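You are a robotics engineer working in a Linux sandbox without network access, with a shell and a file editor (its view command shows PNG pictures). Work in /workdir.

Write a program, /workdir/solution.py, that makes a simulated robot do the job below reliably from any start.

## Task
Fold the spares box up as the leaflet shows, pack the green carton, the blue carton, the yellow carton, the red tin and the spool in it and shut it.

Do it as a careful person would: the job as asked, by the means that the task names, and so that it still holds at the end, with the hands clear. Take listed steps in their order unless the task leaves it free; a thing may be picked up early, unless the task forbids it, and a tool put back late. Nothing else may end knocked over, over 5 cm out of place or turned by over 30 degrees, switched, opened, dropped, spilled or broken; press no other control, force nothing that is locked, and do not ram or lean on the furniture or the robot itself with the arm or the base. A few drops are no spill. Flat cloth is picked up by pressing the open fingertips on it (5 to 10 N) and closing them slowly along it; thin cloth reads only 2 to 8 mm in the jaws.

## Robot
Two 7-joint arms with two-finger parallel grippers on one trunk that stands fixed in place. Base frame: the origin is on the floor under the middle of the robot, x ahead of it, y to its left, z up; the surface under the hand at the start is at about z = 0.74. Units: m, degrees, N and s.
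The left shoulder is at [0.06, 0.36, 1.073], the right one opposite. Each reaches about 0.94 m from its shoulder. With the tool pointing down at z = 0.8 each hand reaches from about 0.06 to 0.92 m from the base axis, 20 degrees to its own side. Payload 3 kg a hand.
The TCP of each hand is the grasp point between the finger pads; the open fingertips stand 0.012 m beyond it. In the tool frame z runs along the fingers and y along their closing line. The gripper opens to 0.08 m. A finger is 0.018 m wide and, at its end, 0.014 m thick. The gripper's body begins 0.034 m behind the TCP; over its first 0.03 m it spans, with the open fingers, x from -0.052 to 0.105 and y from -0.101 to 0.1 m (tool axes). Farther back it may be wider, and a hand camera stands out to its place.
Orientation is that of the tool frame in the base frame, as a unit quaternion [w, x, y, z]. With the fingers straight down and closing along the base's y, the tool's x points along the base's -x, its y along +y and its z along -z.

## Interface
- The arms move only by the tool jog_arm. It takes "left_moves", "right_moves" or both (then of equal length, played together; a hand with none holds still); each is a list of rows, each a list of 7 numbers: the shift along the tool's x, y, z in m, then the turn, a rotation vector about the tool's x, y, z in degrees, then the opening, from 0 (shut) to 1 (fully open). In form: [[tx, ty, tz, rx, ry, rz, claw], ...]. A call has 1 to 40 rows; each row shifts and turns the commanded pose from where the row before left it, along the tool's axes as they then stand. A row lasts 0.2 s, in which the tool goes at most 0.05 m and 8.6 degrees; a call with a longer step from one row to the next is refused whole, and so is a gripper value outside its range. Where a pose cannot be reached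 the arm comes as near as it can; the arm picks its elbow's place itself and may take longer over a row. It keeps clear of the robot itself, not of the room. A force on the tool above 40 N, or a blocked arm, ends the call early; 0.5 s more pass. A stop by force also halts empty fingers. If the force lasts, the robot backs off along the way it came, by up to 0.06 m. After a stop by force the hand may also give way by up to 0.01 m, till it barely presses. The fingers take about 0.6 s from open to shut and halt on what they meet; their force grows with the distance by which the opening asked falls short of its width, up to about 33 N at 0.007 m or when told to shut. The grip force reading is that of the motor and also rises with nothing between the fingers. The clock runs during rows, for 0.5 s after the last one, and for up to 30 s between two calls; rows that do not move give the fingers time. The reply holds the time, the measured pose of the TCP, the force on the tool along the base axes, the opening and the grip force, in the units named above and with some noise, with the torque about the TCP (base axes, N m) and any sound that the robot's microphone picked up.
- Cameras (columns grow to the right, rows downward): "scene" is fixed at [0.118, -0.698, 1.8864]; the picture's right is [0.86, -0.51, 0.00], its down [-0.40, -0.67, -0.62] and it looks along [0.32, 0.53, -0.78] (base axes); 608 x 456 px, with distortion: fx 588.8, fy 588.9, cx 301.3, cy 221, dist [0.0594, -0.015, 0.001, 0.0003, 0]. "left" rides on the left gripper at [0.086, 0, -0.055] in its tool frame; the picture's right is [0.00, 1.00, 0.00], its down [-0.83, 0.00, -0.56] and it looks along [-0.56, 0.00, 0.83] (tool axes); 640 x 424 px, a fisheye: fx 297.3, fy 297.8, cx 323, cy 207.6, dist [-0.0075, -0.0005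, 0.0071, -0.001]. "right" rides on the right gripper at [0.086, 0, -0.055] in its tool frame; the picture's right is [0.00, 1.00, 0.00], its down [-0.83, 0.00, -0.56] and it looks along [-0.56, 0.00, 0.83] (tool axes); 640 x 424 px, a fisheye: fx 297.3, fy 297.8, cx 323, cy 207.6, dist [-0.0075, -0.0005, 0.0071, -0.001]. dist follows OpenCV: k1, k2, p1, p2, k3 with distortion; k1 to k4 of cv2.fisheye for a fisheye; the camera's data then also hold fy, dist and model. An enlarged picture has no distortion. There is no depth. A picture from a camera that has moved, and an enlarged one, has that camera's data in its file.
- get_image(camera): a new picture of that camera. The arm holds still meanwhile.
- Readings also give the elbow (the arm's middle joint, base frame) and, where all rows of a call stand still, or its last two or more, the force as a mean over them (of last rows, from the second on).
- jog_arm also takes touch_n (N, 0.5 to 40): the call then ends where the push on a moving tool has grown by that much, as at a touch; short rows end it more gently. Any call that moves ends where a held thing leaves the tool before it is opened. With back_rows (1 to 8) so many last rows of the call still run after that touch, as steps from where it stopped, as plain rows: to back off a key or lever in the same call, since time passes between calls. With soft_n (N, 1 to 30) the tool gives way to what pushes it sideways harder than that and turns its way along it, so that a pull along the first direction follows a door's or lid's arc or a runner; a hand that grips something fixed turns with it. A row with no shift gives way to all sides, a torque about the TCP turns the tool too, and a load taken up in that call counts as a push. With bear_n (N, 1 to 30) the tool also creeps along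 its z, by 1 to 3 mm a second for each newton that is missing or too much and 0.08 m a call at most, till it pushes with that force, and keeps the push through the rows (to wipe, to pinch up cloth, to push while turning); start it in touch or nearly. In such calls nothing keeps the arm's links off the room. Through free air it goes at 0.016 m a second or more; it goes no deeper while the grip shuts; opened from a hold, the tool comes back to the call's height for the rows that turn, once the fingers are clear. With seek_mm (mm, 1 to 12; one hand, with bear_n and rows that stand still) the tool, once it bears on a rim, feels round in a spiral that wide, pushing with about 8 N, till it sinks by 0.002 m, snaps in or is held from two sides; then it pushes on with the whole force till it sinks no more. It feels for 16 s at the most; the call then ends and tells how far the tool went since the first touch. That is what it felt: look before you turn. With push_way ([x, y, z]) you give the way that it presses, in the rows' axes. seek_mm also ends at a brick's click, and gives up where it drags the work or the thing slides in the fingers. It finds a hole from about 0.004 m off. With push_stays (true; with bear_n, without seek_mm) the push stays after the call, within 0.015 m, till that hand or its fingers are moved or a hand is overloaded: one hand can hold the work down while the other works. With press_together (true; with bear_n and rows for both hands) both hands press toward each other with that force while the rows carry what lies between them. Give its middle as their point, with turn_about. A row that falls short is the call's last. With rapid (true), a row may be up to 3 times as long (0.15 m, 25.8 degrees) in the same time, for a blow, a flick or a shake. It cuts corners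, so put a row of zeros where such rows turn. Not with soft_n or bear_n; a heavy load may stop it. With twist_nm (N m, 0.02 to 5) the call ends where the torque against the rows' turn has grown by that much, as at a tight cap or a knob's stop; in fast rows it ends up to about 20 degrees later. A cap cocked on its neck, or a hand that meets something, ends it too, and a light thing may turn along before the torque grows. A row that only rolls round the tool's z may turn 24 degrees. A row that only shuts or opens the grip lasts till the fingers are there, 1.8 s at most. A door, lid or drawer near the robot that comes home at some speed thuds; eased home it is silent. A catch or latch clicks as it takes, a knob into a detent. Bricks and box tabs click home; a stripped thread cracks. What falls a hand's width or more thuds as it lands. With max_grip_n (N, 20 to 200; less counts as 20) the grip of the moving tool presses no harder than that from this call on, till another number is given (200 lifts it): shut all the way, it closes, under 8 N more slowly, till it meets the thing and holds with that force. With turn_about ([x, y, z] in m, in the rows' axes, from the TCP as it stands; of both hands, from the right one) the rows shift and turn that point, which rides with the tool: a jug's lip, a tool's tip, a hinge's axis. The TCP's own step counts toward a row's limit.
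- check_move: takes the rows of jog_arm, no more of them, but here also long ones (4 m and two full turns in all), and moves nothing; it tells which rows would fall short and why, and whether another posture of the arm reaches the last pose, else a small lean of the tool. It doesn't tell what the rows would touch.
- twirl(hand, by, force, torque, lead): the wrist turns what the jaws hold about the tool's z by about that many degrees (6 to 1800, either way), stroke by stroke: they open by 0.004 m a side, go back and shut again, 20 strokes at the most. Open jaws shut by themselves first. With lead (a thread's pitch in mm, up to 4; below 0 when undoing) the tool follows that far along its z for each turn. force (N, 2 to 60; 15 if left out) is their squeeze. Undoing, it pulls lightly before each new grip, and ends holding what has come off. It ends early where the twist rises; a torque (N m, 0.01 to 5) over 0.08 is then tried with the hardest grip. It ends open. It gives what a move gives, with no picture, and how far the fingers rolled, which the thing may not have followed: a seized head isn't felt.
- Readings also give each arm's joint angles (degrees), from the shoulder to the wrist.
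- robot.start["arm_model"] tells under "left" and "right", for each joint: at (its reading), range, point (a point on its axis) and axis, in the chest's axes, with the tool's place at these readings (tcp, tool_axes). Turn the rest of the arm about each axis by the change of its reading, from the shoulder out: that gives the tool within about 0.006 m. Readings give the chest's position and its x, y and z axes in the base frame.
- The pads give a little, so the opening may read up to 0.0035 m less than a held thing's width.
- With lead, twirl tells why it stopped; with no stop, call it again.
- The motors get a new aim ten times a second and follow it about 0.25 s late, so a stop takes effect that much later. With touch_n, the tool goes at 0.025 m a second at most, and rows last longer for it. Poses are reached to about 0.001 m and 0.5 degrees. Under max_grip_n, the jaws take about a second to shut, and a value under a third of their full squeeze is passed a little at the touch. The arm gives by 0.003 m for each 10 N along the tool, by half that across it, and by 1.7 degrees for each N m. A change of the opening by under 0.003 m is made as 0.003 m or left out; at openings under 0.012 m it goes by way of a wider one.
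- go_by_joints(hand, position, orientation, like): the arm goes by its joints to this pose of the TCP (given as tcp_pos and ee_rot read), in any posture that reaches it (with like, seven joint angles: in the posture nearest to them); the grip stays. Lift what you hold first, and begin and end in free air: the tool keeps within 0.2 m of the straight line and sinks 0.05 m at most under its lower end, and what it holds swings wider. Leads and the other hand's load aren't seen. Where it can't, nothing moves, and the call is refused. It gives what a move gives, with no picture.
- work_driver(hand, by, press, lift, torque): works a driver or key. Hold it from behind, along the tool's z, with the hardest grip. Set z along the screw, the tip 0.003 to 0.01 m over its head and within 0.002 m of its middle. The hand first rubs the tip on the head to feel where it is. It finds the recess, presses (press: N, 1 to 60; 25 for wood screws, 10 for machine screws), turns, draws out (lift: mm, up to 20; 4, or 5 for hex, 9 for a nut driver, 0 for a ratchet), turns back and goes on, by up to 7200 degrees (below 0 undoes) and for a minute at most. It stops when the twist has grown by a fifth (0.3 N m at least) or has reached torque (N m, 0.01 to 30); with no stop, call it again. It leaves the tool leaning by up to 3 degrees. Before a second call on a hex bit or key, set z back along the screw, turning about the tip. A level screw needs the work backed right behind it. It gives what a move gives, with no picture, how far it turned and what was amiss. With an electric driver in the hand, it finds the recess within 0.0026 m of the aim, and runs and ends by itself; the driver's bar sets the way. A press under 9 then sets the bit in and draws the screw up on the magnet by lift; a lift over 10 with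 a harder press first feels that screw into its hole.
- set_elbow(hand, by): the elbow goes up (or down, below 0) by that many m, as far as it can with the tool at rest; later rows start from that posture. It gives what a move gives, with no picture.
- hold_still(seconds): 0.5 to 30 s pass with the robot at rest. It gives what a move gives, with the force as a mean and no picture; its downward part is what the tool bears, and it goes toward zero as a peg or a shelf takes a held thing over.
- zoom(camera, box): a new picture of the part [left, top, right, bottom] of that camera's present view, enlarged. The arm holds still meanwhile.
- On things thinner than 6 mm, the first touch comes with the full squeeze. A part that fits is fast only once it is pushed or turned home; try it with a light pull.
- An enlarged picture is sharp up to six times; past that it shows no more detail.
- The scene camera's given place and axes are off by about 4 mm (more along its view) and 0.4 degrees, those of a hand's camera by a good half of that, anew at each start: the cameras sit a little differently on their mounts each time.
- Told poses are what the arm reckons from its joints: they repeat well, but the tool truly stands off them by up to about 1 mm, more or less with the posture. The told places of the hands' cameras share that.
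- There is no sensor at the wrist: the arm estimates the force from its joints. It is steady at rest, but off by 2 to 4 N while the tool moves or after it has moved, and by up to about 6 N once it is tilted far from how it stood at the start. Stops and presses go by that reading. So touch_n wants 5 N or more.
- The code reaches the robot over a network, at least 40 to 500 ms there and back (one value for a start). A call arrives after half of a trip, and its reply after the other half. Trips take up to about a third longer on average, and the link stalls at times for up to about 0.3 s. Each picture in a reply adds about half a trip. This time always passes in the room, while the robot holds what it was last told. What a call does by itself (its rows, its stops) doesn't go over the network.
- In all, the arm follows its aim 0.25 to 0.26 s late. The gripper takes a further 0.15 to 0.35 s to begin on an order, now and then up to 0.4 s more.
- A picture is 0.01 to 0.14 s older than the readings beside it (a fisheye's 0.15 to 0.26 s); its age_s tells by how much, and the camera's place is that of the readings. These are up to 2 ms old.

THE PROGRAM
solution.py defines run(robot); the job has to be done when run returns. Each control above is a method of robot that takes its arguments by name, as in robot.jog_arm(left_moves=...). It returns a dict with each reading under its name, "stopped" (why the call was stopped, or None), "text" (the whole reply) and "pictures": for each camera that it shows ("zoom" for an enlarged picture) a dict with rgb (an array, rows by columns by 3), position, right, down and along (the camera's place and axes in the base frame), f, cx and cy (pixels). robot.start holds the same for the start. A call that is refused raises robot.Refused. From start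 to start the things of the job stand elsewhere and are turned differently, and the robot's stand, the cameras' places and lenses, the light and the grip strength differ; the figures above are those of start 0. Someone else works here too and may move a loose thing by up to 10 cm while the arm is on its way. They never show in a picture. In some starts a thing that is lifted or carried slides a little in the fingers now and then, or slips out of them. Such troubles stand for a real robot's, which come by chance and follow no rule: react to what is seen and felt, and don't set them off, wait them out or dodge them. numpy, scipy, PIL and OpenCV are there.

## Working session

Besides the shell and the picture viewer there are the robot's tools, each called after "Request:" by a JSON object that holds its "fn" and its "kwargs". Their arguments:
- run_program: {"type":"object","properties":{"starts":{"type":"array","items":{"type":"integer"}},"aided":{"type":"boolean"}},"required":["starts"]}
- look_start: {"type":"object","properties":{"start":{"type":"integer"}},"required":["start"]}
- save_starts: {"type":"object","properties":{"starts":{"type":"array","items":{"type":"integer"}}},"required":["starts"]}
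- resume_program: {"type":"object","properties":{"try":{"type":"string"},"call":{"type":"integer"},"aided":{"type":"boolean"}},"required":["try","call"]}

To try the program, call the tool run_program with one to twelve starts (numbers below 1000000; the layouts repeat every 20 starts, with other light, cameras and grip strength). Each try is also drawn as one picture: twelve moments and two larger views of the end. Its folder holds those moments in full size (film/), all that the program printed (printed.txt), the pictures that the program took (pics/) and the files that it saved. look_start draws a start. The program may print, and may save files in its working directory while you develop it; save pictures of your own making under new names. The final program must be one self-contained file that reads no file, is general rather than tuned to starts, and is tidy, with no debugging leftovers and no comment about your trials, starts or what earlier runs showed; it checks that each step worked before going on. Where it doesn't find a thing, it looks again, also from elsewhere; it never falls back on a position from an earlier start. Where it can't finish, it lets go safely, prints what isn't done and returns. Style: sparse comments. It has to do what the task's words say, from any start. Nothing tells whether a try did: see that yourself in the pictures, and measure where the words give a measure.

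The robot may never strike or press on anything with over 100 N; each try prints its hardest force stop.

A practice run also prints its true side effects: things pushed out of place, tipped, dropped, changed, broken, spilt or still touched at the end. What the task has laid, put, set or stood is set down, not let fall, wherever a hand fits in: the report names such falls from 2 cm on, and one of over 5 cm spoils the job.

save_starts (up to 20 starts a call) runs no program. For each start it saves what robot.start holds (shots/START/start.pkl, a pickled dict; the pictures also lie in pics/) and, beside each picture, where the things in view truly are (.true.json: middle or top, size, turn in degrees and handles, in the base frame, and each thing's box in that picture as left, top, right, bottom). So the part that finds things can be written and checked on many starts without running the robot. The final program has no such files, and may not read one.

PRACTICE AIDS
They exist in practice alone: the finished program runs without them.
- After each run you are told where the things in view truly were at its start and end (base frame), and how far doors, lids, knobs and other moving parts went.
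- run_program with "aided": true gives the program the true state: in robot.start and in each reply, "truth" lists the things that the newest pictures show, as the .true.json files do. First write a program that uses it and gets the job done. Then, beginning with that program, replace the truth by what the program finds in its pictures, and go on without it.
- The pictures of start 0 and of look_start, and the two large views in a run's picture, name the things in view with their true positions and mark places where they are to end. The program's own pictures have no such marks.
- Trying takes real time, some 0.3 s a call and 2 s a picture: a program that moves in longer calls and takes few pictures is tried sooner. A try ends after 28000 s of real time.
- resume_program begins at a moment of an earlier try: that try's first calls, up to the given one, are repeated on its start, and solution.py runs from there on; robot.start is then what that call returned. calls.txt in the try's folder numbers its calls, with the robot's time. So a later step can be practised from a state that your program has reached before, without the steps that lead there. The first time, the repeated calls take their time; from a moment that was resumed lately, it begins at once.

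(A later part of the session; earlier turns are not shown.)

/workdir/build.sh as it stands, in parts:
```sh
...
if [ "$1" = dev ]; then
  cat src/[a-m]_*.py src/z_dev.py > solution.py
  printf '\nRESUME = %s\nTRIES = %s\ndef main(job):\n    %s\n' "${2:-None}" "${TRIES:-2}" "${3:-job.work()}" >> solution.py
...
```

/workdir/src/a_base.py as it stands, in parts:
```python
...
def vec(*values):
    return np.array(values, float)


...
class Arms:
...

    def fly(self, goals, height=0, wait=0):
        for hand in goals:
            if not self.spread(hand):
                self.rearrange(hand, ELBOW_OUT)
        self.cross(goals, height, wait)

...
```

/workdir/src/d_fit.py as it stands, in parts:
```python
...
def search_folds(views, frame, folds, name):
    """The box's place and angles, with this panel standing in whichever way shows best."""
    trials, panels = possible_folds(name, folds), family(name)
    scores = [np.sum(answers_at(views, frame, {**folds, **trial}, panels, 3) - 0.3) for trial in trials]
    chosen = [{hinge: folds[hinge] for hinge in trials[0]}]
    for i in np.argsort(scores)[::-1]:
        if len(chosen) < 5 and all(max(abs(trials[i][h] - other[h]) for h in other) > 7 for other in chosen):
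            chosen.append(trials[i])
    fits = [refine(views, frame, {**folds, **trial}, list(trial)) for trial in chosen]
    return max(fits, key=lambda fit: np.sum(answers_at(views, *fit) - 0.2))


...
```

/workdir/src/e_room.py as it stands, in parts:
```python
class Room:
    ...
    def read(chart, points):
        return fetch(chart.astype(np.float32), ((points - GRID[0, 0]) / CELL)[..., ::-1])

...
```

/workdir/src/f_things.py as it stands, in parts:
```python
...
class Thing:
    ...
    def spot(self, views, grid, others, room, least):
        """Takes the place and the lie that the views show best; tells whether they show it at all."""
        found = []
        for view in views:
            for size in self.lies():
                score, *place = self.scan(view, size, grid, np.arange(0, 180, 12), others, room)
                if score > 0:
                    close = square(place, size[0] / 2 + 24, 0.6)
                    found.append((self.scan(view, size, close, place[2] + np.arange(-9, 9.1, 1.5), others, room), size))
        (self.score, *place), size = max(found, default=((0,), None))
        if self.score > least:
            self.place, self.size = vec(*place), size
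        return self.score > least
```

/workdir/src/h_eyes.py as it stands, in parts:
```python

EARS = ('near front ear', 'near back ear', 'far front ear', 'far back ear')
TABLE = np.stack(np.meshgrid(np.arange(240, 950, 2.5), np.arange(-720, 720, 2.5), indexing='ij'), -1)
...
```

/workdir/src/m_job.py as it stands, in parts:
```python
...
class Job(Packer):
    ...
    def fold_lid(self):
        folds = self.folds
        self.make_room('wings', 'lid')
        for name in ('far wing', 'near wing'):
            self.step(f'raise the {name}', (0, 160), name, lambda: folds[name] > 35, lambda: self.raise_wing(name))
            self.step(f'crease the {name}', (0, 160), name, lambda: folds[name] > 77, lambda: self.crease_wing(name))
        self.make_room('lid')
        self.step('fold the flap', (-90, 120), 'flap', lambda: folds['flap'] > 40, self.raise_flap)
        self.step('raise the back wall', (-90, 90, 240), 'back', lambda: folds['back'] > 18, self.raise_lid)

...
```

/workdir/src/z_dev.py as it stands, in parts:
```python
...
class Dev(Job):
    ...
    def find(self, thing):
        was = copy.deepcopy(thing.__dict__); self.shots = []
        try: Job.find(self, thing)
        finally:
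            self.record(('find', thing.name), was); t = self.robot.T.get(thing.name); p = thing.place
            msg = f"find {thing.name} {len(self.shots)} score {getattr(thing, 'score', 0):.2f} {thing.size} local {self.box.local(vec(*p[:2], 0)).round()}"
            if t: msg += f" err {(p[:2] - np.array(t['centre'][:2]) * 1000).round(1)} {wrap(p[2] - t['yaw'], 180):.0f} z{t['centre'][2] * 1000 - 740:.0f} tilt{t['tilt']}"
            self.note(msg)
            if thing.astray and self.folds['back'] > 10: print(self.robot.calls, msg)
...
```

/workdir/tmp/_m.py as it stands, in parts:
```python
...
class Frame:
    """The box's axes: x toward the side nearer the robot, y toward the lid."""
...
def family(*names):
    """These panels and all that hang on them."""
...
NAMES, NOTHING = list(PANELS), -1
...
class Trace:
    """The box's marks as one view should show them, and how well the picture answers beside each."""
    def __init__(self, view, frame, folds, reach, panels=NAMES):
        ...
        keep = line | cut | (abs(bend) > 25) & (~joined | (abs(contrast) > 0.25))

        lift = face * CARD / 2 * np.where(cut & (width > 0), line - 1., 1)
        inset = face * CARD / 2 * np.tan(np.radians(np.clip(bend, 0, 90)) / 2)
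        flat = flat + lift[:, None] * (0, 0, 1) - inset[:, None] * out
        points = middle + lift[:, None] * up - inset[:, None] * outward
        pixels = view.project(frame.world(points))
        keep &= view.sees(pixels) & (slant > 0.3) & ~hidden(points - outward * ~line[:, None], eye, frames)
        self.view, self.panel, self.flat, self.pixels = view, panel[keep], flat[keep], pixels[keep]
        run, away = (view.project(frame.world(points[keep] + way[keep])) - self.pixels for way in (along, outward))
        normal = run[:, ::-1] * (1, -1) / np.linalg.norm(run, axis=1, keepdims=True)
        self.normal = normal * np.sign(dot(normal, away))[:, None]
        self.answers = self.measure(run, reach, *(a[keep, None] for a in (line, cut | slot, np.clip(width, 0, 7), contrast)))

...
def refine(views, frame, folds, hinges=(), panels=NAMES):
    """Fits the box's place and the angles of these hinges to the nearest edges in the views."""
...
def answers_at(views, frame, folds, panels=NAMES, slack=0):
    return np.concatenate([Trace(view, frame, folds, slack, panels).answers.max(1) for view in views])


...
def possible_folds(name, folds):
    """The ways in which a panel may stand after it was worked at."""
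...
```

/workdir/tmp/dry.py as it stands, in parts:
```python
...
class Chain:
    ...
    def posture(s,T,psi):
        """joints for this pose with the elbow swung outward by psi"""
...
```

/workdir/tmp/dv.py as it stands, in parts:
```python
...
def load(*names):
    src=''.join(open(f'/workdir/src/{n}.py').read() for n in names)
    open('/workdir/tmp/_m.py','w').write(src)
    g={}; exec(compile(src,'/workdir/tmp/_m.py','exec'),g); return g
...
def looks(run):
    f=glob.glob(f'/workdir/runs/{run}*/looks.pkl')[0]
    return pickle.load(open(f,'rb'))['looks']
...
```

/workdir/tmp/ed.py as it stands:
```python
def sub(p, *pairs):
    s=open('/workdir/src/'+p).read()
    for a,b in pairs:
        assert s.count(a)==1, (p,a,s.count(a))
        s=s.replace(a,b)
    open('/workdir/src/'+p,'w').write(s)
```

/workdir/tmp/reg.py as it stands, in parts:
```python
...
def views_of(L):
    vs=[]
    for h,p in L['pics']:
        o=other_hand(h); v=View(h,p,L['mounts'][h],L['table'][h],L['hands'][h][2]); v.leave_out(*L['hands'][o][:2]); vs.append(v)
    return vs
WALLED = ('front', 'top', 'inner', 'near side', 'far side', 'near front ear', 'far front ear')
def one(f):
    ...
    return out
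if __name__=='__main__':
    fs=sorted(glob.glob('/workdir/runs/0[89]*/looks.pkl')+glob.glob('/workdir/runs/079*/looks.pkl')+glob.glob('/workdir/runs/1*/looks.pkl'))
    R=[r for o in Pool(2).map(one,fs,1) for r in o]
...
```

```bash
cd /workdir/tmp && export OPENBLAS_NUM_THREADS=1 && cat > reg2.py <<'EOF'
# margins of the right hypothesis, with and without flat creases
from reg import *
import reg
src=open('_m.py').read().replace("self.view, self.panel, self.flat, self.pixels =","self.crease=(line&~cut&~slot)[keep]; self.cut=cut[keep]; self.view, self.panel, self.flat, self.pixels =")
G={}; exec(src,G); globals().update(G)
def sc(vs,fit,mode):
    s=0
    for v in vs:
        t=Trace(v,*fit,0); a=t.answers.max(1)-0.2
        s+=a.sum() if mode==0 else a[~t.crease].sum() if mode==1 else a[t.cut].sum() if mode==2 else (a*np.where(t.crease,0.3,1)).sum()
    return s
def margins(vs,B,F,m,true):
    steady=[n for n in NAMES if n not in family(m)]
    B=refine(vs,B,F,(),steady)[0]
    trials,panels=possible_folds(m,F),family(m)
    scores=[np.sum(answers_at(vs,B,{**F,**t},panels,3)-0.3) for t in trials]
    chosen=[{h:F[h] for h in trials[0]}]
    for i in np.argsort(scores)[::-1]:
        if len(chosen)<5 and all(max(abs(trials[i][h]-o[h]) for h in o)>7 for o in chosen): chosen.append(trials[i])
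    fits=[refine(vs,B,{**F,**t},list(t)) for t in chosen]
    ok=np.array([abs(f[1][m]-true)<13 for f in fits]); out=[]
    for mode in range(4):
        s=np.array([sc(vs,f,mode) for f in fits]); out.append(s[ok].max(initial=-999)-s[~ok].max(initial=-999))
    return out
def one(f):
    out=[]
    try: Ls=pickle.load(open(f,'rb'))['looks']
    except Exception: return out
    for L in Ls:
        if L['tag'][0]!='look' or L['place'] is None or 'table' not in L or len(L['pics'])<2: continue
        m=L['tag'][2]; F=dict(L['was'][1]); B=Frame(L['got'][0],L['mirror']); st=L['tag'][1]
        ms=[(m,'moved')] if m and m!='back' else []
        if st==(-90,120) and not m: ms=[('flap','flat')]
        if st==(0,160) and F['near wing']<5 and m!='near wing': ms=[('near wing','flat')]; F=dict(L['got'][1])
        if st==(0,) and not m: ms=[('far side','flat')]
        if st==(-90,) and m=='far back ear': ms+=[('front','flat')]
        if st==(-90,) and m=='near front ear': ms+=[('far back ear','flat')]
        for m,kind in ms:
            FF=dict(L['got'][1]) if kind=='flat' else F
            out.append((m.replace('near ','').replace('far ',''),kind,*margins(views_of(L),B,FF,m,L['folds'][m])))
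    return out
if __name__=='__main__':
    fs=sorted(glob.glob('/workdir/runs/0[89]*/looks.pkl')+glob.glob('/workdir/runs/079*/looks.pkl')+glob.glob('/workdir/runs/1*/looks.pkl'))
    R=[r for o in Pool(2).map(one,fs,1) for r in o]
    for k in sorted({r[:2] for r in R}):
        a=np.array([r[2:] for r in R if r[:2]==k]); print(k,len(a),'min',a.min(0).round(1),'2nd',np.sort(a,0)[min(1,len(a)-1)].round(1),'median',np.median(a,0).round(1))
EOF
time python3 reg2.py
```

```text
('back ear', 'flat') 13 min [8.4 8.4 8.4 8.4] 2nd [ 9.8 10.4 10.4 10.2] median [11.8 13.7 13.7 13.2]
('back ear', 'moved') 22 min [ 5.8 10.2 10.6  9. ] 2nd [ 6.  10.4 10.6  9.1] median [ 9.6 12.5 12.  11.2]
('flap', 'flat') 11 min [30.7 14.6 20.2 20.3] 2nd [33.7 19.  20.9 23.6] median [42.6 24.9 24.7 30.1]
('flap', 'moved') 14 min [-3.8  7.2 12.1  7.2] 2nd [-0.8  9.9 12.3 10. ] median [11.7 19.2 19.3 17.2]
('front', 'flat') 11 min [23.1 39.9 35.  36.8] 2nd [24.6 53.  38.3 48.1] median [36.6 61.5 40.  52.2]
('front', 'moved') 33 min [55.9 34.  26.8 47.8] 2nd [59.9 38.1 34.  50.2] median [1239.9 1198.9 1101.7 1211.2]
('front ear', 'moved') 26 min [11.3 12.4 11.1 11.9] 2nd [12.8 14.3 11.8 14.5] median [21.1 20.2 18.6 19.1]
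('side', 'flat') 13 min [  0.4 -29.  -29.  -20.2] 2nd [22.8 -3.8 -3.8  4.2] median [62.1 32.5 32.4 42. ]
('side', 'moved') 29 min [32.2 10.3  9.4 17.7] 2nd [33.7 33.  25.2 32.8] median [46.  42.7 43.  43.4]
('wing', 'flat') 33 min [ 3.3 -2.3 -2.7  0.3] 2nd [5.8 1.7 1.3 5.5] median [18.3  6.7  7.   9.4]
('wing', 'moved') 22 min [3.5 9.3 0.8 9.3] 2nd [ 9.1 16.5  1.2 16.5] median [30.6 30.5 19.8 30.6]
real	1m1.558s
user	1m55.238s
sys	0m1.463s
```

```bash
cd /workdir/tmp && export OPENBLAS_NUM_THREADS=1 && sed -e 's/    return out\n//' reg2.py > reg3.py && python3 - <<'EOF'
s=open('/workdir/tmp/reg3.py').read()
s=s.replace("    return out\ndef one","    if out[3]<8: print(m,round(true),[(round(f[1][m]),round(sc(vs,f,0)),round(sc(vs,f,3))) for f in fits])\n    return out\ndef one")
s=s[:s.index("    for k in sorted")]
open('/workdir/tmp/reg3.py','w').write(s)
EOF
python3 reg3.py
```

```text
far side 0 [(-1, 157, 83), (0, 169, 97), (20, 144, 90), (29, 146, 93), (39, 143, 89)]
near wing 0 [(0, 229, 192), (-8, 231, 195), (2, 225, 189), (17, 216, 189), (-16, 215, 187)]
far side 0 [(-1, 109, 35), (1, 128, 57), (19, 112, 56), (31, 127, 78), (41, 126, 76)]
near wing 0 [(0, 173, 142), (-7, 186, 156), (3, 174, 149), (-16, 180, 156), (-27, 178, 154)]
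near wing 0 [(-1, 255, 229), (-6, 254, 228), (3, 251, 224), (-16, 240, 221), (-24, 238, 219)]
near wing 0 [(-1, 270, 244), (-7, 268, 243), (2, 267, 242), (-15, 252, 236), (-27, 247, 231)]
near wing 0 [(-2, 255, 220), (-8, 240, 215), (0, 254, 219), (-15, 240, 215), (-23, 238, 212)]
flap 56 [(4, 293, 276), (50, 290, 288), (50, 289, 288), (26, 282, 281), (16, 279, 277)]
near wing 0 [(-1, 285, 246), (1, 285, 246), (-8, 270, 240), (-27, 266, 236), (-16, 268, 238)]
near wing 0 [(-3, 183, 172), (-7, 183, 172), (3, 172, 159), (-15, 180, 166), (-30, 177, 163)]
near wing 0 [(-3, 211, 198), (-10, 210, 196), (1, 200, 186), (-32, 203, 190), (-20, 205, 191)]
```

```bash
cd /workdir/tmp && export OPENBLAS_NUM_THREADS=1 && python3 - <<'EOF'
from ed import sub
sub('d_fit.py',("""    return max(fits, key=lambda fit: np.sum(answers_at(views, *fit) - 0.2))
""","""    handicap = 13 * (name == 'flap')  # the raised flap's shadow looks much like the flat flap
    return max(fits, key=lambda fit: np.sum(answers_at(views, *fit) - 0.2) - handicap * (fit[1][name] < 30))
"""))
sub('f_things.py',("""        (self.score, *place), size = max(found, default=((0,), None))
        if self.score > least:
            self.place, self.size = vec(*place), size
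        return self.score > least""","""        (score, *place), size = max(found, default=((0,), None))
        if score > least:
            self.place, self.size = vec(*place), size
        return score > least"""))
sub('z_dev.py',(" score {getattr(thing, 'score', 0):.2f}",""))
sub('a_base.py',("""    def fly(self, goals, height=0, wait=0):
""","""    def fly(self, goals, height=0, wait=0):
        \"\"\"Crosses to the goals, from a sound posture.\"\"\"
"""))
EOF
python3 reg.py flap; cd ..; TRIES=3 ./build.sh dev
```

```text
14
flap 14 median -4.4 p5/95 [-6. -1.]
```

Request:
{"fn": "run_program", "kwargs": {"starts": [101,103,105,106,107,108], "aided": true}}

```text
start 101: the program ran to its end; ended at 1188 s after 726 calls; force stops 0; side effects: none; picture: runs/096_start101/film.png
truly, at the start (base frame, m): spares box middle [0.69, -0.07, 0.741], turned -178.0 degrees; green carton middle [0.586, 0.39, 0.757], turned 21.0 degrees; spares box inside top [0.69, -0.072, 0.743], turned -178.0 degrees; blue carton middle [0.615, 0.315, 0.757], turned 21.0 degrees; yellow carton middle [0.642, 0.245, 0.756], turned 21.0 degrees; red tin middle [0.635, -0.52, 0.755], turned -149.0 degrees; spool middle [0.583, -0.434, 0.756], turned -149.0 degrees; spares box right lid wing middle [0.594, -0.254, 0.741], turned to 0.0 degrees (shut 90.0, open 0.0); spares box lid flap middle [0.7, -0.328, 0.741], turned to 0.0 degrees (shut 90.0, open 0.0); spares box lid middle [0.697, -0.247, 0.741], turned to -0.0 degrees (shut 90.0, open 0.0); black spares tray middle [0.609, -0.477, 0.747], turned -149.0 degrees; spares box right back ear middle [0.581, -0.165, 0.741], turned to 0.0 degrees (shut 90.0, open 0.0); spares box back wall middle [0.693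, -0.161, 0.741], turned to -0.0 degrees (shut 90.0, open 0.0); spares box left lid wing middle [0.8, -0.245, 0.741], turned to 0.0 degrees (shut 90.0, open 0.0); spares box inner wall middle [0.684, 0.07, 0.741], turned to -0.0 degrees (shut 90.0, open 0.0); grey spares tray middle [0.613, 0.32, 0.747], turned 21.0 degrees
truly, at the end (base frame, m): spares box middle [0.675, 0.002, 0.741], turned 146.0 degrees; spares box inside top [0.674, 0.0, 0.743], turned 146.0 degrees; spares box wall top middle [0.711, 0.057, 0.784], turned to 90.7 degrees (shut 90.0, open 0.0); spares box lid middle [0.671, -0.004, 0.781], turned to 95.5 degrees (shut 90.0, open 0.0); spares box inner wall middle [0.709, 0.053, 0.763], turned to 88.4 degrees (shut 90.0, open 0.0); spares box front wall middle [0.713, 0.059, 0.763], turned to 89.3 degrees (shut 90.0, open 0.0); spares box lid flap middle [0.707, 0.05, 0.761], turned to 84.0 degrees (shut 90.0, open 0.0); spares box right side middle [0.598, 0.052, 0.763], turned to 89.6 degrees (shut 90.0, open 0.0); spares box left side middle [0.751, -0.049, 0.763], turned to 89.6 degrees (shut 90.0, open 0.0); spares box back wall middle [0.636, -0.057, 0.763], turned to 87.2 degrees (shut 90.0, open 0.0); spares box leaflet middle [0.982, -0.025, 0.873], turned -99.0 degrees; grey spares tray middle [0.613, 0.32, 0.747], turned 21.0 degrees; black spares tray middle [0.599, -0.481, 0.747], turned -144.0 degrees
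truly, parts that move: spares box right lid wing turns from 90 (shut) to 0 (open) degrees: 0 at the start, 0 to 165.2 on the way, 87.6 at the end; spares box lid flap turns from 90 (shut) to 0 (open) degrees: 0 at the start, 0 to 105.6 on the way, 84 at the end; spares box lid turns from 90 (shut) to 0 (open) degrees: -0 at the start, -0 to 95.5 on the way, 95.5 at the end; spares box right back ear turns from 90 (shut) to 0 (open) degrees: 0 at the start, -24.8 to 160.7 on the way, 89.4 at the end; spares box back wall turns from 90 (shut) to 0 (open) degrees: -0 at the start, -0.3 to 90.6 on the way, 87.2 at the end; spares box left lid wing turns from 90 (shut) to 0 (open) degrees: 0 at the start, 0 to 165.7 on the way, 87.9 at the end; spares box inner wall turns from 90 (shut) to 0 (open) degrees: -0 at the start, -0 to 108.4 on the way, 88.4 at the end; spares box right side turns from 90 (shut) to 0 (open) degrees: 0 at the start, 0 to 145 on the way, 89.6 at the end
pack: the fingers met something beside the red tin
  at call 601
DONE 726

start 103: the program ran to its end; ended at 1129 s after 706 calls; force stops 0; side effects: none; picture: runs/096_start103/film.png
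truly, at the start (base frame, m): spares box middle [0.635, 0.059, 0.741], turned 173.0 degrees; green carton middle [0.817, 0.424, 0.757], turned -73.0 degrees; spares box inside top [0.635, 0.057, 0.743], turned 173.0 degrees; blue carton middle [0.741, 0.401, 0.757], turned -73.0 degrees; yellow carton middle [0.669, 0.38, 0.756], turned -73.0 degrees; red tin middle [0.641, -0.363, 0.755], turned -73.0 degrees; spool middle [0.545, -0.391, 0.756], turned -73.0 degrees; spares box inner wall middle [0.652, 0.198, 0.741], turned to -0.0 degrees (shut 90.0, open 0.0); spares box wall top middle [0.649, 0.173, 0.741], turned to -0.0 degrees (shut 90.0, open 0.0); spares box lid flap middle [0.603, -0.197, 0.741], turned to 0.0 degrees (shut 90.0, open 0.0); spares box front wall middle [0.646, 0.149, 0.741], turned to -0.0 degrees (shut 90.0, open 0.0); spares box right front ear middle [0.534, 0.165, 0.741], turned to -0.0 degrees (shut 90.0, open 0.0); spares box lid middle [0.613, -0.116, 0.741], turned to -0.0 degrees (shut 90.0, open 0.0); grey spares tray middle [0.745, 0.403, 0.747], turned -73.0 degrees; spares box right lid wing middle [0.511, -0.106, 0.741], turned to 0.0 degrees (shut 90.0, open 0.0); spares box left lid wing middle [0.715, -0.132, 0.741], turned to 0.0 degrees (shut 90.0, open 0.0)
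truly, at the end (base frame, m): spares box inside top [0.665, 0.041, 0.743], turned 146.0 degrees; spares box wall top middle [0.703, 0.098, 0.785], turned to 86.2 degrees (shut 90.0, open 0.0); spares box lid middle [0.662, 0.037, 0.783], turned to 94.2 degrees (shut 90.0, open 0.0); spares box inner wall middle [0.701, 0.094, 0.764], turned to 92.8 degrees (shut 90.0, open 0.0); spares box lid flap middle [0.698, 0.091, 0.764], turned to 85.4 degrees (shut 90.0, open 0.0); spares box front wall middle [0.705, 0.1, 0.763], turned to 89.3 degrees (shut 90.0, open 0.0); spares box left lid wing middle [0.736, -0.01, 0.767], turned to 88.5 degrees (shut 90.0, open 0.0); spares box right side middle [0.59, 0.094, 0.763], turned to 89.4 degrees (shut 90.0, open 0.0); spares box left side middle [0.742, -0.009, 0.763], turned to 89.4 degrees (shut 90.0, open 0.0); spares box back wall middle [0.627, -0.015, 0.763], turned to 87.4 degrees (shut 90.0, open 0.0); spares box leaflet middle [0.939, -0.035, 0.873], turned -91.0 degrees; black spares tray middle [0.593, -0.377, 0.747], turned -73.0 degrees; grey spares tray middle [0.745, 0.403, 0.747], turned -73.0 degrees
truly, parts that move: spares box inner wall turns from 90 (shut) to 0 (open) degrees: -0 at the start, -0 to 108.2 on the way, 92.8 at the end; spares box wall top turns from 90 (shut) to 0 (open) degrees: -0 at the start, -0.3 to 97.6 on the way, 86.2 at the end; spares box lid flap turns from 90 (shut) to 0 (open) degrees: 0 at the start, 0 to 111.7 on the way, 85.4 at the end; spares box front wall turns from 90 (shut) to 0 (open) degrees: -0 at the start, -0 to 90.6 on the way, 89.3 at the end; spares box right front ear turns from 90 (shut) to 0 (open) degrees: -0 at the start, -27.9 to 159.8 on the way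, 89.5 at the end; spares box lid turns from 90 (shut) to 0 (open) degrees: -0 at the start, -0.1 to 94.2 on the way, 94.2 at the end; spares box right lid wing turns from 90 (shut) to 0 (open) degrees: 0 at the start, 0 to 167.1 on the way, 88.7 at the end; spares box left lid wing turns from 90 (shut) to 0 (open) degrees: 0 at the start, 0 to 166.5 on the way, 88.5 at the end
pack: the box is not where it was
  at call 558
DONE 706

start 105: the program ran to its end; ended at 1367 s after 699 calls; force stops 0; side effects: none; picture: runs/096_start105/film.png
truly, at the start (base frame, m): spares box middle [0.562, 0.105, 0.741], turned -176.0 degrees; green carton middle [0.45, 0.51, 0.757], turned 46.0 degrees; spares box inside top [0.562, 0.104, 0.743], turned -176.0 degrees; blue carton middle [0.508, 0.455, 0.757], turned 46.0 degrees; yellow carton middle [0.563, 0.403, 0.756], turned 46.0 degrees; red tin middle [0.621, -0.268, 0.755], turned -67.0 degrees; spool middle [0.529, -0.307, 0.756], turned -67.0 degrees; spares box lid middle [0.576, -0.07, 0.741], turned to -0.0 degrees (shut 90.0, open 0.0); spares box back wall middle [0.569, 0.015, 0.741], turned to -0.0 degrees (shut 90.0, open 0.0); spares box left lid wing middle [0.679, -0.065, 0.741], turned to 0.0 degrees (shut 90.0, open 0.0); spares box right lid wing middle [0.473, -0.081, 0.741], turned to 0.0 degrees (shut 90.0, open 0.0); spares box left back ear middle [0.682, 0.024, 0.741], turned to 0.0 degrees (shut 90.0, open 0.0); spares box lid flap middle [0.582, -0.151, 0.741], turned to 0.0 degrees (shut 90.0, open 0.0); spares box right back ear middle [0.457, 0.007, 0.741], turned to 0.0 degrees (shut 90.0, open 0.0); spares box left side middle [0.675, 0.114, 0.741], turned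 to 0.0 degrees (shut 90.0, open 0.0); grey spares tray middle [0.505, 0.458, 0.747], turned 46.0 degrees
truly, at the end (base frame, m): spares box inside top [0.551, 0.108, 0.743], turned 155.0 degrees; spares box wall top middle [0.58, 0.169, 0.785], turned to 88.3 degrees (shut 90.0, open 0.0); spares box lid middle [0.549, 0.103, 0.782], turned to 95.4 degrees (shut 90.0, open 0.0); spares box inner wall middle [0.578, 0.166, 0.764], turned to 90.7 degrees (shut 90.0, open 0.0); spares box front wall middle [0.581, 0.172, 0.763], turned to 89.3 degrees (shut 90.0, open 0.0); spares box lid flap middle [0.576, 0.161, 0.761], turned to 84.1 degrees (shut 90.0, open 0.0); spares box left lid wing middle [0.629, 0.067, 0.765], turned to 89.4 degrees (shut 90.0, open 0.0); spares box right side middle [0.469, 0.148, 0.763], turned to 89.6 degrees (shut 90.0, open 0.0); spares box left side middle [0.635, 0.07, 0.763], turned to 89.6 degrees (shut 90.0, open 0.0); spares box back wall middle [0.522, 0.046, 0.763], turned to 87.2 degrees (shut 90.0, open 0.0); spares box leaflet middle [0.871, 0.107, 0.873], turned -73.0 degrees; black spares tray middle [0.575, -0.29, 0.747], turned -67.0 degrees; grey spares tray middle [0.505, 0.458, 0.747], turned 46.0 degrees
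truly, parts that move: spares box lid turns from 90 (shut) to 0 (open) degrees: -0 at the start, -0.1 to 95.4 on the way, 95.4 at the end; spares box back wall turns from 90 (shut) to 0 (open) degrees: -0 at the start, -0.3 to 90.6 on the way, 87.2 at the end; spares box left lid wing turns from 90 (shut) to 0 (open) degrees: 0 at the start, 0 to 165.9 on the way, 89.4 at the end; spares box right lid wing turns from 90 (shut) to 0 (open) degrees: 0 at the start, 0 to 165.7 on the way, 89.2 at the end; spares box left back ear turns from 90 (shut) to 0 (open) degrees: 0 at the start, -27.9 to 156.5 on the way, 89.4 at the end; spares box lid flap turns from 90 (shut) to 0 (open) degrees: 0 at the start, 0 to 112.3 on the way, 84.1 at the end; spares box right back ear turns from 90 (shut) to 0 (open) degrees: 0 at the start, -30.6 to 159.1 on the way, 89.5 at the end; spares box left side turns from 90 (shut) to 0 (open) degrees: 0 at the start, 0 to 146.5 on the way, 89.6 at the end
DONE 699

start 106: the program ran to its end; ended at 1389 s after 760 calls; force stops 1, the hardest at 40 N; side effects: spares tray b was pushed out of place; picture: runs/096_start106/film.png
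truly, at the start (base frame, m): spares box middle [0.597, -0.031, 0.741], turned 148.0 degrees; green carton middle [0.631, 0.254, 0.757], turned -99.0 degrees; spares box inside top [0.596, -0.033, 0.743], turned 148.0 degrees; blue carton middle [0.553, 0.267, 0.757], turned -99.0 degrees; yellow carton middle [0.479, 0.279, 0.756], turned -99.0 degrees; red tin middle [0.619, -0.475, 0.755], turned 101.0 degrees; spool middle [0.717, -0.455, 0.756], turned 101.0 degrees; spares box right front ear middle [0.551, 0.107, 0.741], turned to -0.0 degrees (shut 90.0, open 0.0); spares box lid flap middle [0.461, -0.249, 0.741], turned to 0.0 degrees (shut 90.0, open 0.0); grey spares tray middle [0.557, 0.266, 0.747], turned -99.0 degrees; spares box lid middle [0.504, -0.181, 0.741], turned to -0.0 degrees (shut 90.0, open 0.0); spares box left lid wing middle [0.59, -0.238, 0.741], turned to 0.0 degrees (shut 90.0, open 0.0); spares box inner wall middle [0.672, 0.088, 0.741], turned to -0.0 degrees (shut 90.0, open 0.0); spares box wall top middle [0.659, 0.067, 0.741], turned to -0.0 degrees (shut 90.0, open 0.0); spares box front wall middle [0.645, 0.046, 0.741], turned to -0.0 degrees (shut 90.0, open 0.0); spares box right side middle [0.501, 0.029, 0.741], turned to 0.0 degrees (shut 90.0, open 0.0)
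truly, at the end (base frame, m): spares box inside top [0.612, 0.017, 0.743], turned 146.0 degrees; spares box wall top middle [0.65, 0.073, 0.785], turned to 86.9 degrees (shut 90.0, open 0.0); spares box lid middle [0.609, 0.013, 0.781], turned to 95.7 degrees (shut 90.0, open 0.0); spares box inner wall middle [0.648, 0.07, 0.764], turned to 92.1 degrees (shut 90.0, open 0.0); spares box front wall middle [0.652, 0.076, 0.763], turned to 89.3 degrees (shut 90.0, open 0.0); spares box lid flap middle [0.645, 0.066, 0.761], turned to 83.8 degrees (shut 90.0, open 0.0); spares box right side middle [0.537, 0.07, 0.763], turned to 89.7 degrees (shut 90.0, open 0.0); spares box left side middle [0.688, -0.033, 0.763], turned to 89.7 degrees (shut 90.0, open 0.0); spares box back wall middle [0.573, -0.039, 0.763], turned to 87.2 degrees (shut 90.0, open 0.0); spares box leaflet middle [0.922, 0.0, 0.873], turned -83.0 degrees; grey spares tray middle [0.557, 0.266, 0.747], turned -99.0 degrees; black spares tray middle [0.673, -0.307, 0.747], turned 125.0 degrees
truly, parts that move: spares box right front ear turns from 90 (shut) to 0 (open) degrees: -0 at the start, -30.9 to 157.8 on the way, 89.5 at the end; spares box lid flap turns from 90 (shut) to 0 (open) degrees: 0 at the start, 0 to 106.6 on the way, 83.8 at the end; spares box lid turns from 90 (shut) to 0 (open) degrees: -0 at the start, -0.1 to 95.7 on the way, 95.7 at the end; spares box left lid wing turns from 90 (shut) to 0 (open) degrees: 0 at the start, 0 to 165.6 on the way, 88.3 at the end; spares box inner wall turns from 90 (shut) to 0 (open) degrees: -0 at the start, -0 to 108.7 on the way, 92.1 at the end; spares box wall top turns from 90 (shut) to 0 (open) degrees: -0 at the start, -0.3 to 98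 on the way, 86.9 at the end; spares box front wall turns from 90 (shut) to 0 (open) degrees: -0 at the start, -0.1 to 90.9 on the way, 89.3 at the end; spares box right side turns from 90 (shut) to 0 (open) degrees: 0 at the start, 0 to 147.4 on the way, 89.7 at the end
pack: the blue carton was missed
  at call 517
pack: stopped in row 7 (right hand): the held thing left the tool; the commanded pose is now the measured one
  at call 628
656 find spool 2 (42, 42, 24) local [-324.  298.    0.] err [0.4 0.9] 59 z16 tilt0
DONE 760

start 107: the program ran to its end; ended at 1293 s after 672 calls; force stops 1, the hardest at 40 N; side effects: none; picture: runs/096_start107/film.png
truly, at the start (base frame, m): spares box middle [0.625, 0.047, 0.741], turned 169.0 degrees; green carton middle [0.748, 0.356, 0.757], turned -142.0 degrees; spares box inside top [0.625, 0.045, 0.743], turned 169.0 degrees; blue carton middle [0.699, 0.419, 0.757], turned -142.0 degrees; yellow carton middle [0.653, 0.478, 0.756], turned -142.0 degrees; red tin middle [0.571, -0.362, 0.755], turned 109.0 degrees; spool middle [0.666, -0.33, 0.756], turned 109.0 degrees; spares box inner wall middle [0.651, 0.185, 0.741], turned to -0.0 degrees (shut 90.0, open 0.0); spares box wall top middle [0.646, 0.161, 0.741], turned to -0.0 degrees (shut 90.0, open 0.0); spares box lid middle [0.593, -0.126, 0.741], turned to -0.0 degrees (shut 90.0, open 0.0); spares box right front ear middle [0.531, 0.159, 0.741], turned to -0.0 degrees (shut 90.0, open 0.0); spares box lid flap middle [0.578, -0.206, 0.741], turned to 0.0 degrees (shut 90.0, open 0.0); spares box front wall middle [0.642, 0.136, 0.741], turned to -0.0 degrees (shut 90.0, open 0.0); spares box left lid wing middle [0.693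, -0.148, 0.741], turned to 0.0 degrees (shut 90.0, open 0.0); grey spares tray middle [0.702, 0.415, 0.747], turned -142.0 degrees; spares box back wall middle [0.608, -0.042, 0.741], turned to -0.0 degrees (shut 90.0, open 0.0)
truly, at the end (base frame, m): spares box inside top [0.664, 0.048, 0.743], turned 142.0 degrees; spares box wall top middle [0.705, 0.102, 0.785], turned to 88.2 degrees (shut 90.0, open 0.0); spares box lid middle [0.661, 0.044, 0.782], turned to 95.4 degrees (shut 90.0, open 0.0); spares box inner wall middle [0.703, 0.098, 0.764], turned to 90.9 degrees (shut 90.0, open 0.0); spares box front wall middle [0.707, 0.104, 0.763], turned to 89.3 degrees (shut 90.0, open 0.0); spares box lid flap middle [0.7, 0.095, 0.761], turned to 84.1 degrees (shut 90.0, open 0.0); spares box right lid wing middle [0.593, 0.098, 0.765], turned to 89.7 degrees (shut 90.0, open 0.0); spares box right side middle [0.593, 0.105, 0.763], turned to 89.6 degrees (shut 90.0, open 0.0); spares box left side middle [0.738, -0.007, 0.763], turned to 89.6 degrees (shut 90.0, open 0.0); spares box back wall middle [0.622, -0.006, 0.763], turned to 87.2 degrees (shut 90.0, open 0.0); spares box leaflet middle [0.998, 0.034, 0.873], turned -99.0 degrees; black spares tray middle [0.618, -0.346, 0.747], turned 109.0 degrees; grey spares tray middle [0.702, 0.415, 0.747], turned -142.0 degrees
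truly, parts that move: spares box inner wall turns from 90 (shut) to 0 (open) degrees: -0 at the start, -0 to 109.1 on the way, 90.9 at the end; spares box wall top turns from 90 (shut) to 0 (open) degrees: -0 at the start, -0.3 to 97.8 on the way, 88.2 at the end; spares box lid turns from 90 (shut) to 0 (open) degrees: -0 at the start, -0.1 to 95.4 on the way, 95.4 at the end; spares box right front ear turns from 90 (shut) to 0 (open) degrees: -0 at the start, -27.9 to 158.2 on the way, 89.5 at the end; spares box lid flap turns from 90 (shut) to 0 (open) degrees: 0 at the start, 0 to 108.2 on the way, 84.1 at the end; spares box front wall turns from 90 (shut) to 0 (open) degrees: -0 at the start, -0.1 to 90.9 on the way, 89.3 at the end; spares box left lid wing turns from 90 (shut) to 0 (open) degrees: 0 at the start, 0 to 168.5 on the way, 90.7 at the end; spares box back wall turns from 90 (shut) to 0 (open) degrees: -0 at the start, -0.3 to 90.6 on the way, 87.2 at the end
DONE 672

start 108: the program ran to its end; ended at 1339 s after 713 calls; force stops 1, the hardest at 40 N; side effects: none; picture: runs/096_start108/film.png
truly, at the start (base frame, m): spares box middle [0.547, 0.023, 0.741], turned -160.0 degrees; green carton middle [0.585, 0.343, 0.757], turned -111.0 degrees; spares box inside top [0.547, 0.021, 0.743], turned -160.0 degrees; blue carton middle [0.51, 0.372, 0.757], turned -111.0 degrees; yellow carton middle [0.44, 0.4, 0.756], turned -111.0 degrees; red tin middle [0.521, -0.39, 0.755], turned 104.0 degrees; spool middle [0.618, -0.365, 0.756], turned 104.0 degrees; spares box lid flap middle [0.633, -0.22, 0.741], turned to 0.0 degrees (shut 90.0, open 0.0); grey spares tray middle [0.515, 0.37, 0.747], turned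 -111.0 degrees; spares box inner wall middle [0.5, 0.155, 0.741], turned to -0.0 degrees (shut 90.0, open 0.0); spares box lid middle [0.606, -0.143, 0.741], turned to -0.0 degrees (shut 90.0, open 0.0); spares box wall top middle [0.508, 0.132, 0.741], turned to -0.0 degrees (shut 90.0, open 0.0); spares box right lid wing middle [0.51, -0.18, 0.741], turned to 0.0 degrees (shut 90.0, open 0.0); spares box left lid wing middle [0.704, -0.111, 0.741], turned to 0.0 degrees (shut 90.0, open 0.0); spares box front wall middle [0.517, 0.108, 0.741], turned to -0.0 degrees (shut 90.0, open 0.0); spares box back wall middle [0.577, -0.063, 0.741], turned to -0.0 degrees (shut 90.0, open 0.0)
truly, at the end (base frame, m): spares box inside top [0.575, 0.036, 0.743], turned 148.0 degrees; spares box wall top middle [0.611, 0.094, 0.784], turned to 91.6 degrees (shut 90.0, open 0.0); spares box lid middle [0.572, 0.031, 0.781], turned to 95.6 degrees (shut 90.0, open 0.0); spares box inner wall middle [0.609, 0.091, 0.763], turned to 87.4 degrees (shut 90.0, open 0.0); spares box front wall middle [0.612, 0.097, 0.763], turned to 89.3 degrees (shut 90.0, open 0.0); spares box lid flap middle [0.606, 0.087, 0.761], turned to 83.9 degrees (shut 90.0, open 0.0); spares box right side middle [0.498, 0.085, 0.763], turned to 89.7 degrees (shut 90.0, open 0.0); spares box left side middle [0.654, -0.01, 0.763], turned to 89.7 degrees (shut 90.0, open 0.0); spares box back wall middle [0.539, -0.022, 0.763], turned to 87.2 degrees (shut 90.0, open 0.0); spares box leaflet middle [0.867, -0.03, 0.873], turned -87.0 degrees; black spares tray middle [0.569, -0.377, 0.747], turned 104.0 degrees; grey spares tray middle [0.515, 0.37, 0.747], turned -111.0 degrees
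truly, parts that move: spares box lid flap turns from 90 (shut) to 0 (open) degrees: 0 at the start, 0 to 106.5 on the way, 83.9 at the end; spares box inner wall turns from 90 (shut) to 0 (open) degrees: -0 at the start, -0 to 108.9 on the way, 87.4 at the end; spares box lid turns from 90 (shut) to 0 (open) degrees: -0 at the start, -0.1 to 95.6 on the way, 95.6 at the end; spares box wall top turns from 90 (shut) to 0 (open) degrees: -0 at the start, -0.3 to 98.5 on the way, 91.6 at the end; spares box right lid wing turns from 90 (shut) to 0 (open) degrees: 0 at the start, 0 to 168.2 on the way, 89.4 at the end; spares box left lid wing turns from 90 (shut) to 0 (open) degrees: 0 at the start, 0 to 167.6 on the way, 89.2 at the end; spares box front wall turns from 90 (shut) to 0 (open) degrees: -0 at the start, -0.1 to 91 on the way, 89.3 at the end; spares box back wall turns from 90 (shut) to 0 (open) degrees: -0 at the start, -0.2 to 90.6 on the way, 87.2 at the end
shut the lid: stopped in row 7 (right hand): the force on the tool passed its limit at 40 N (the readings are from after the stop); the commanded pose is now the measured one
  at call 675
685 look 2 fit 0.51 bac=48 lid=35 err [-0.6 -1.  -0.3] ['bac=48/89']
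685 again: shut the lid {'bac': 48, 'lid': 35, 'fla': 51, 'nw': 90, 'fw': 90}
DONE 713
```

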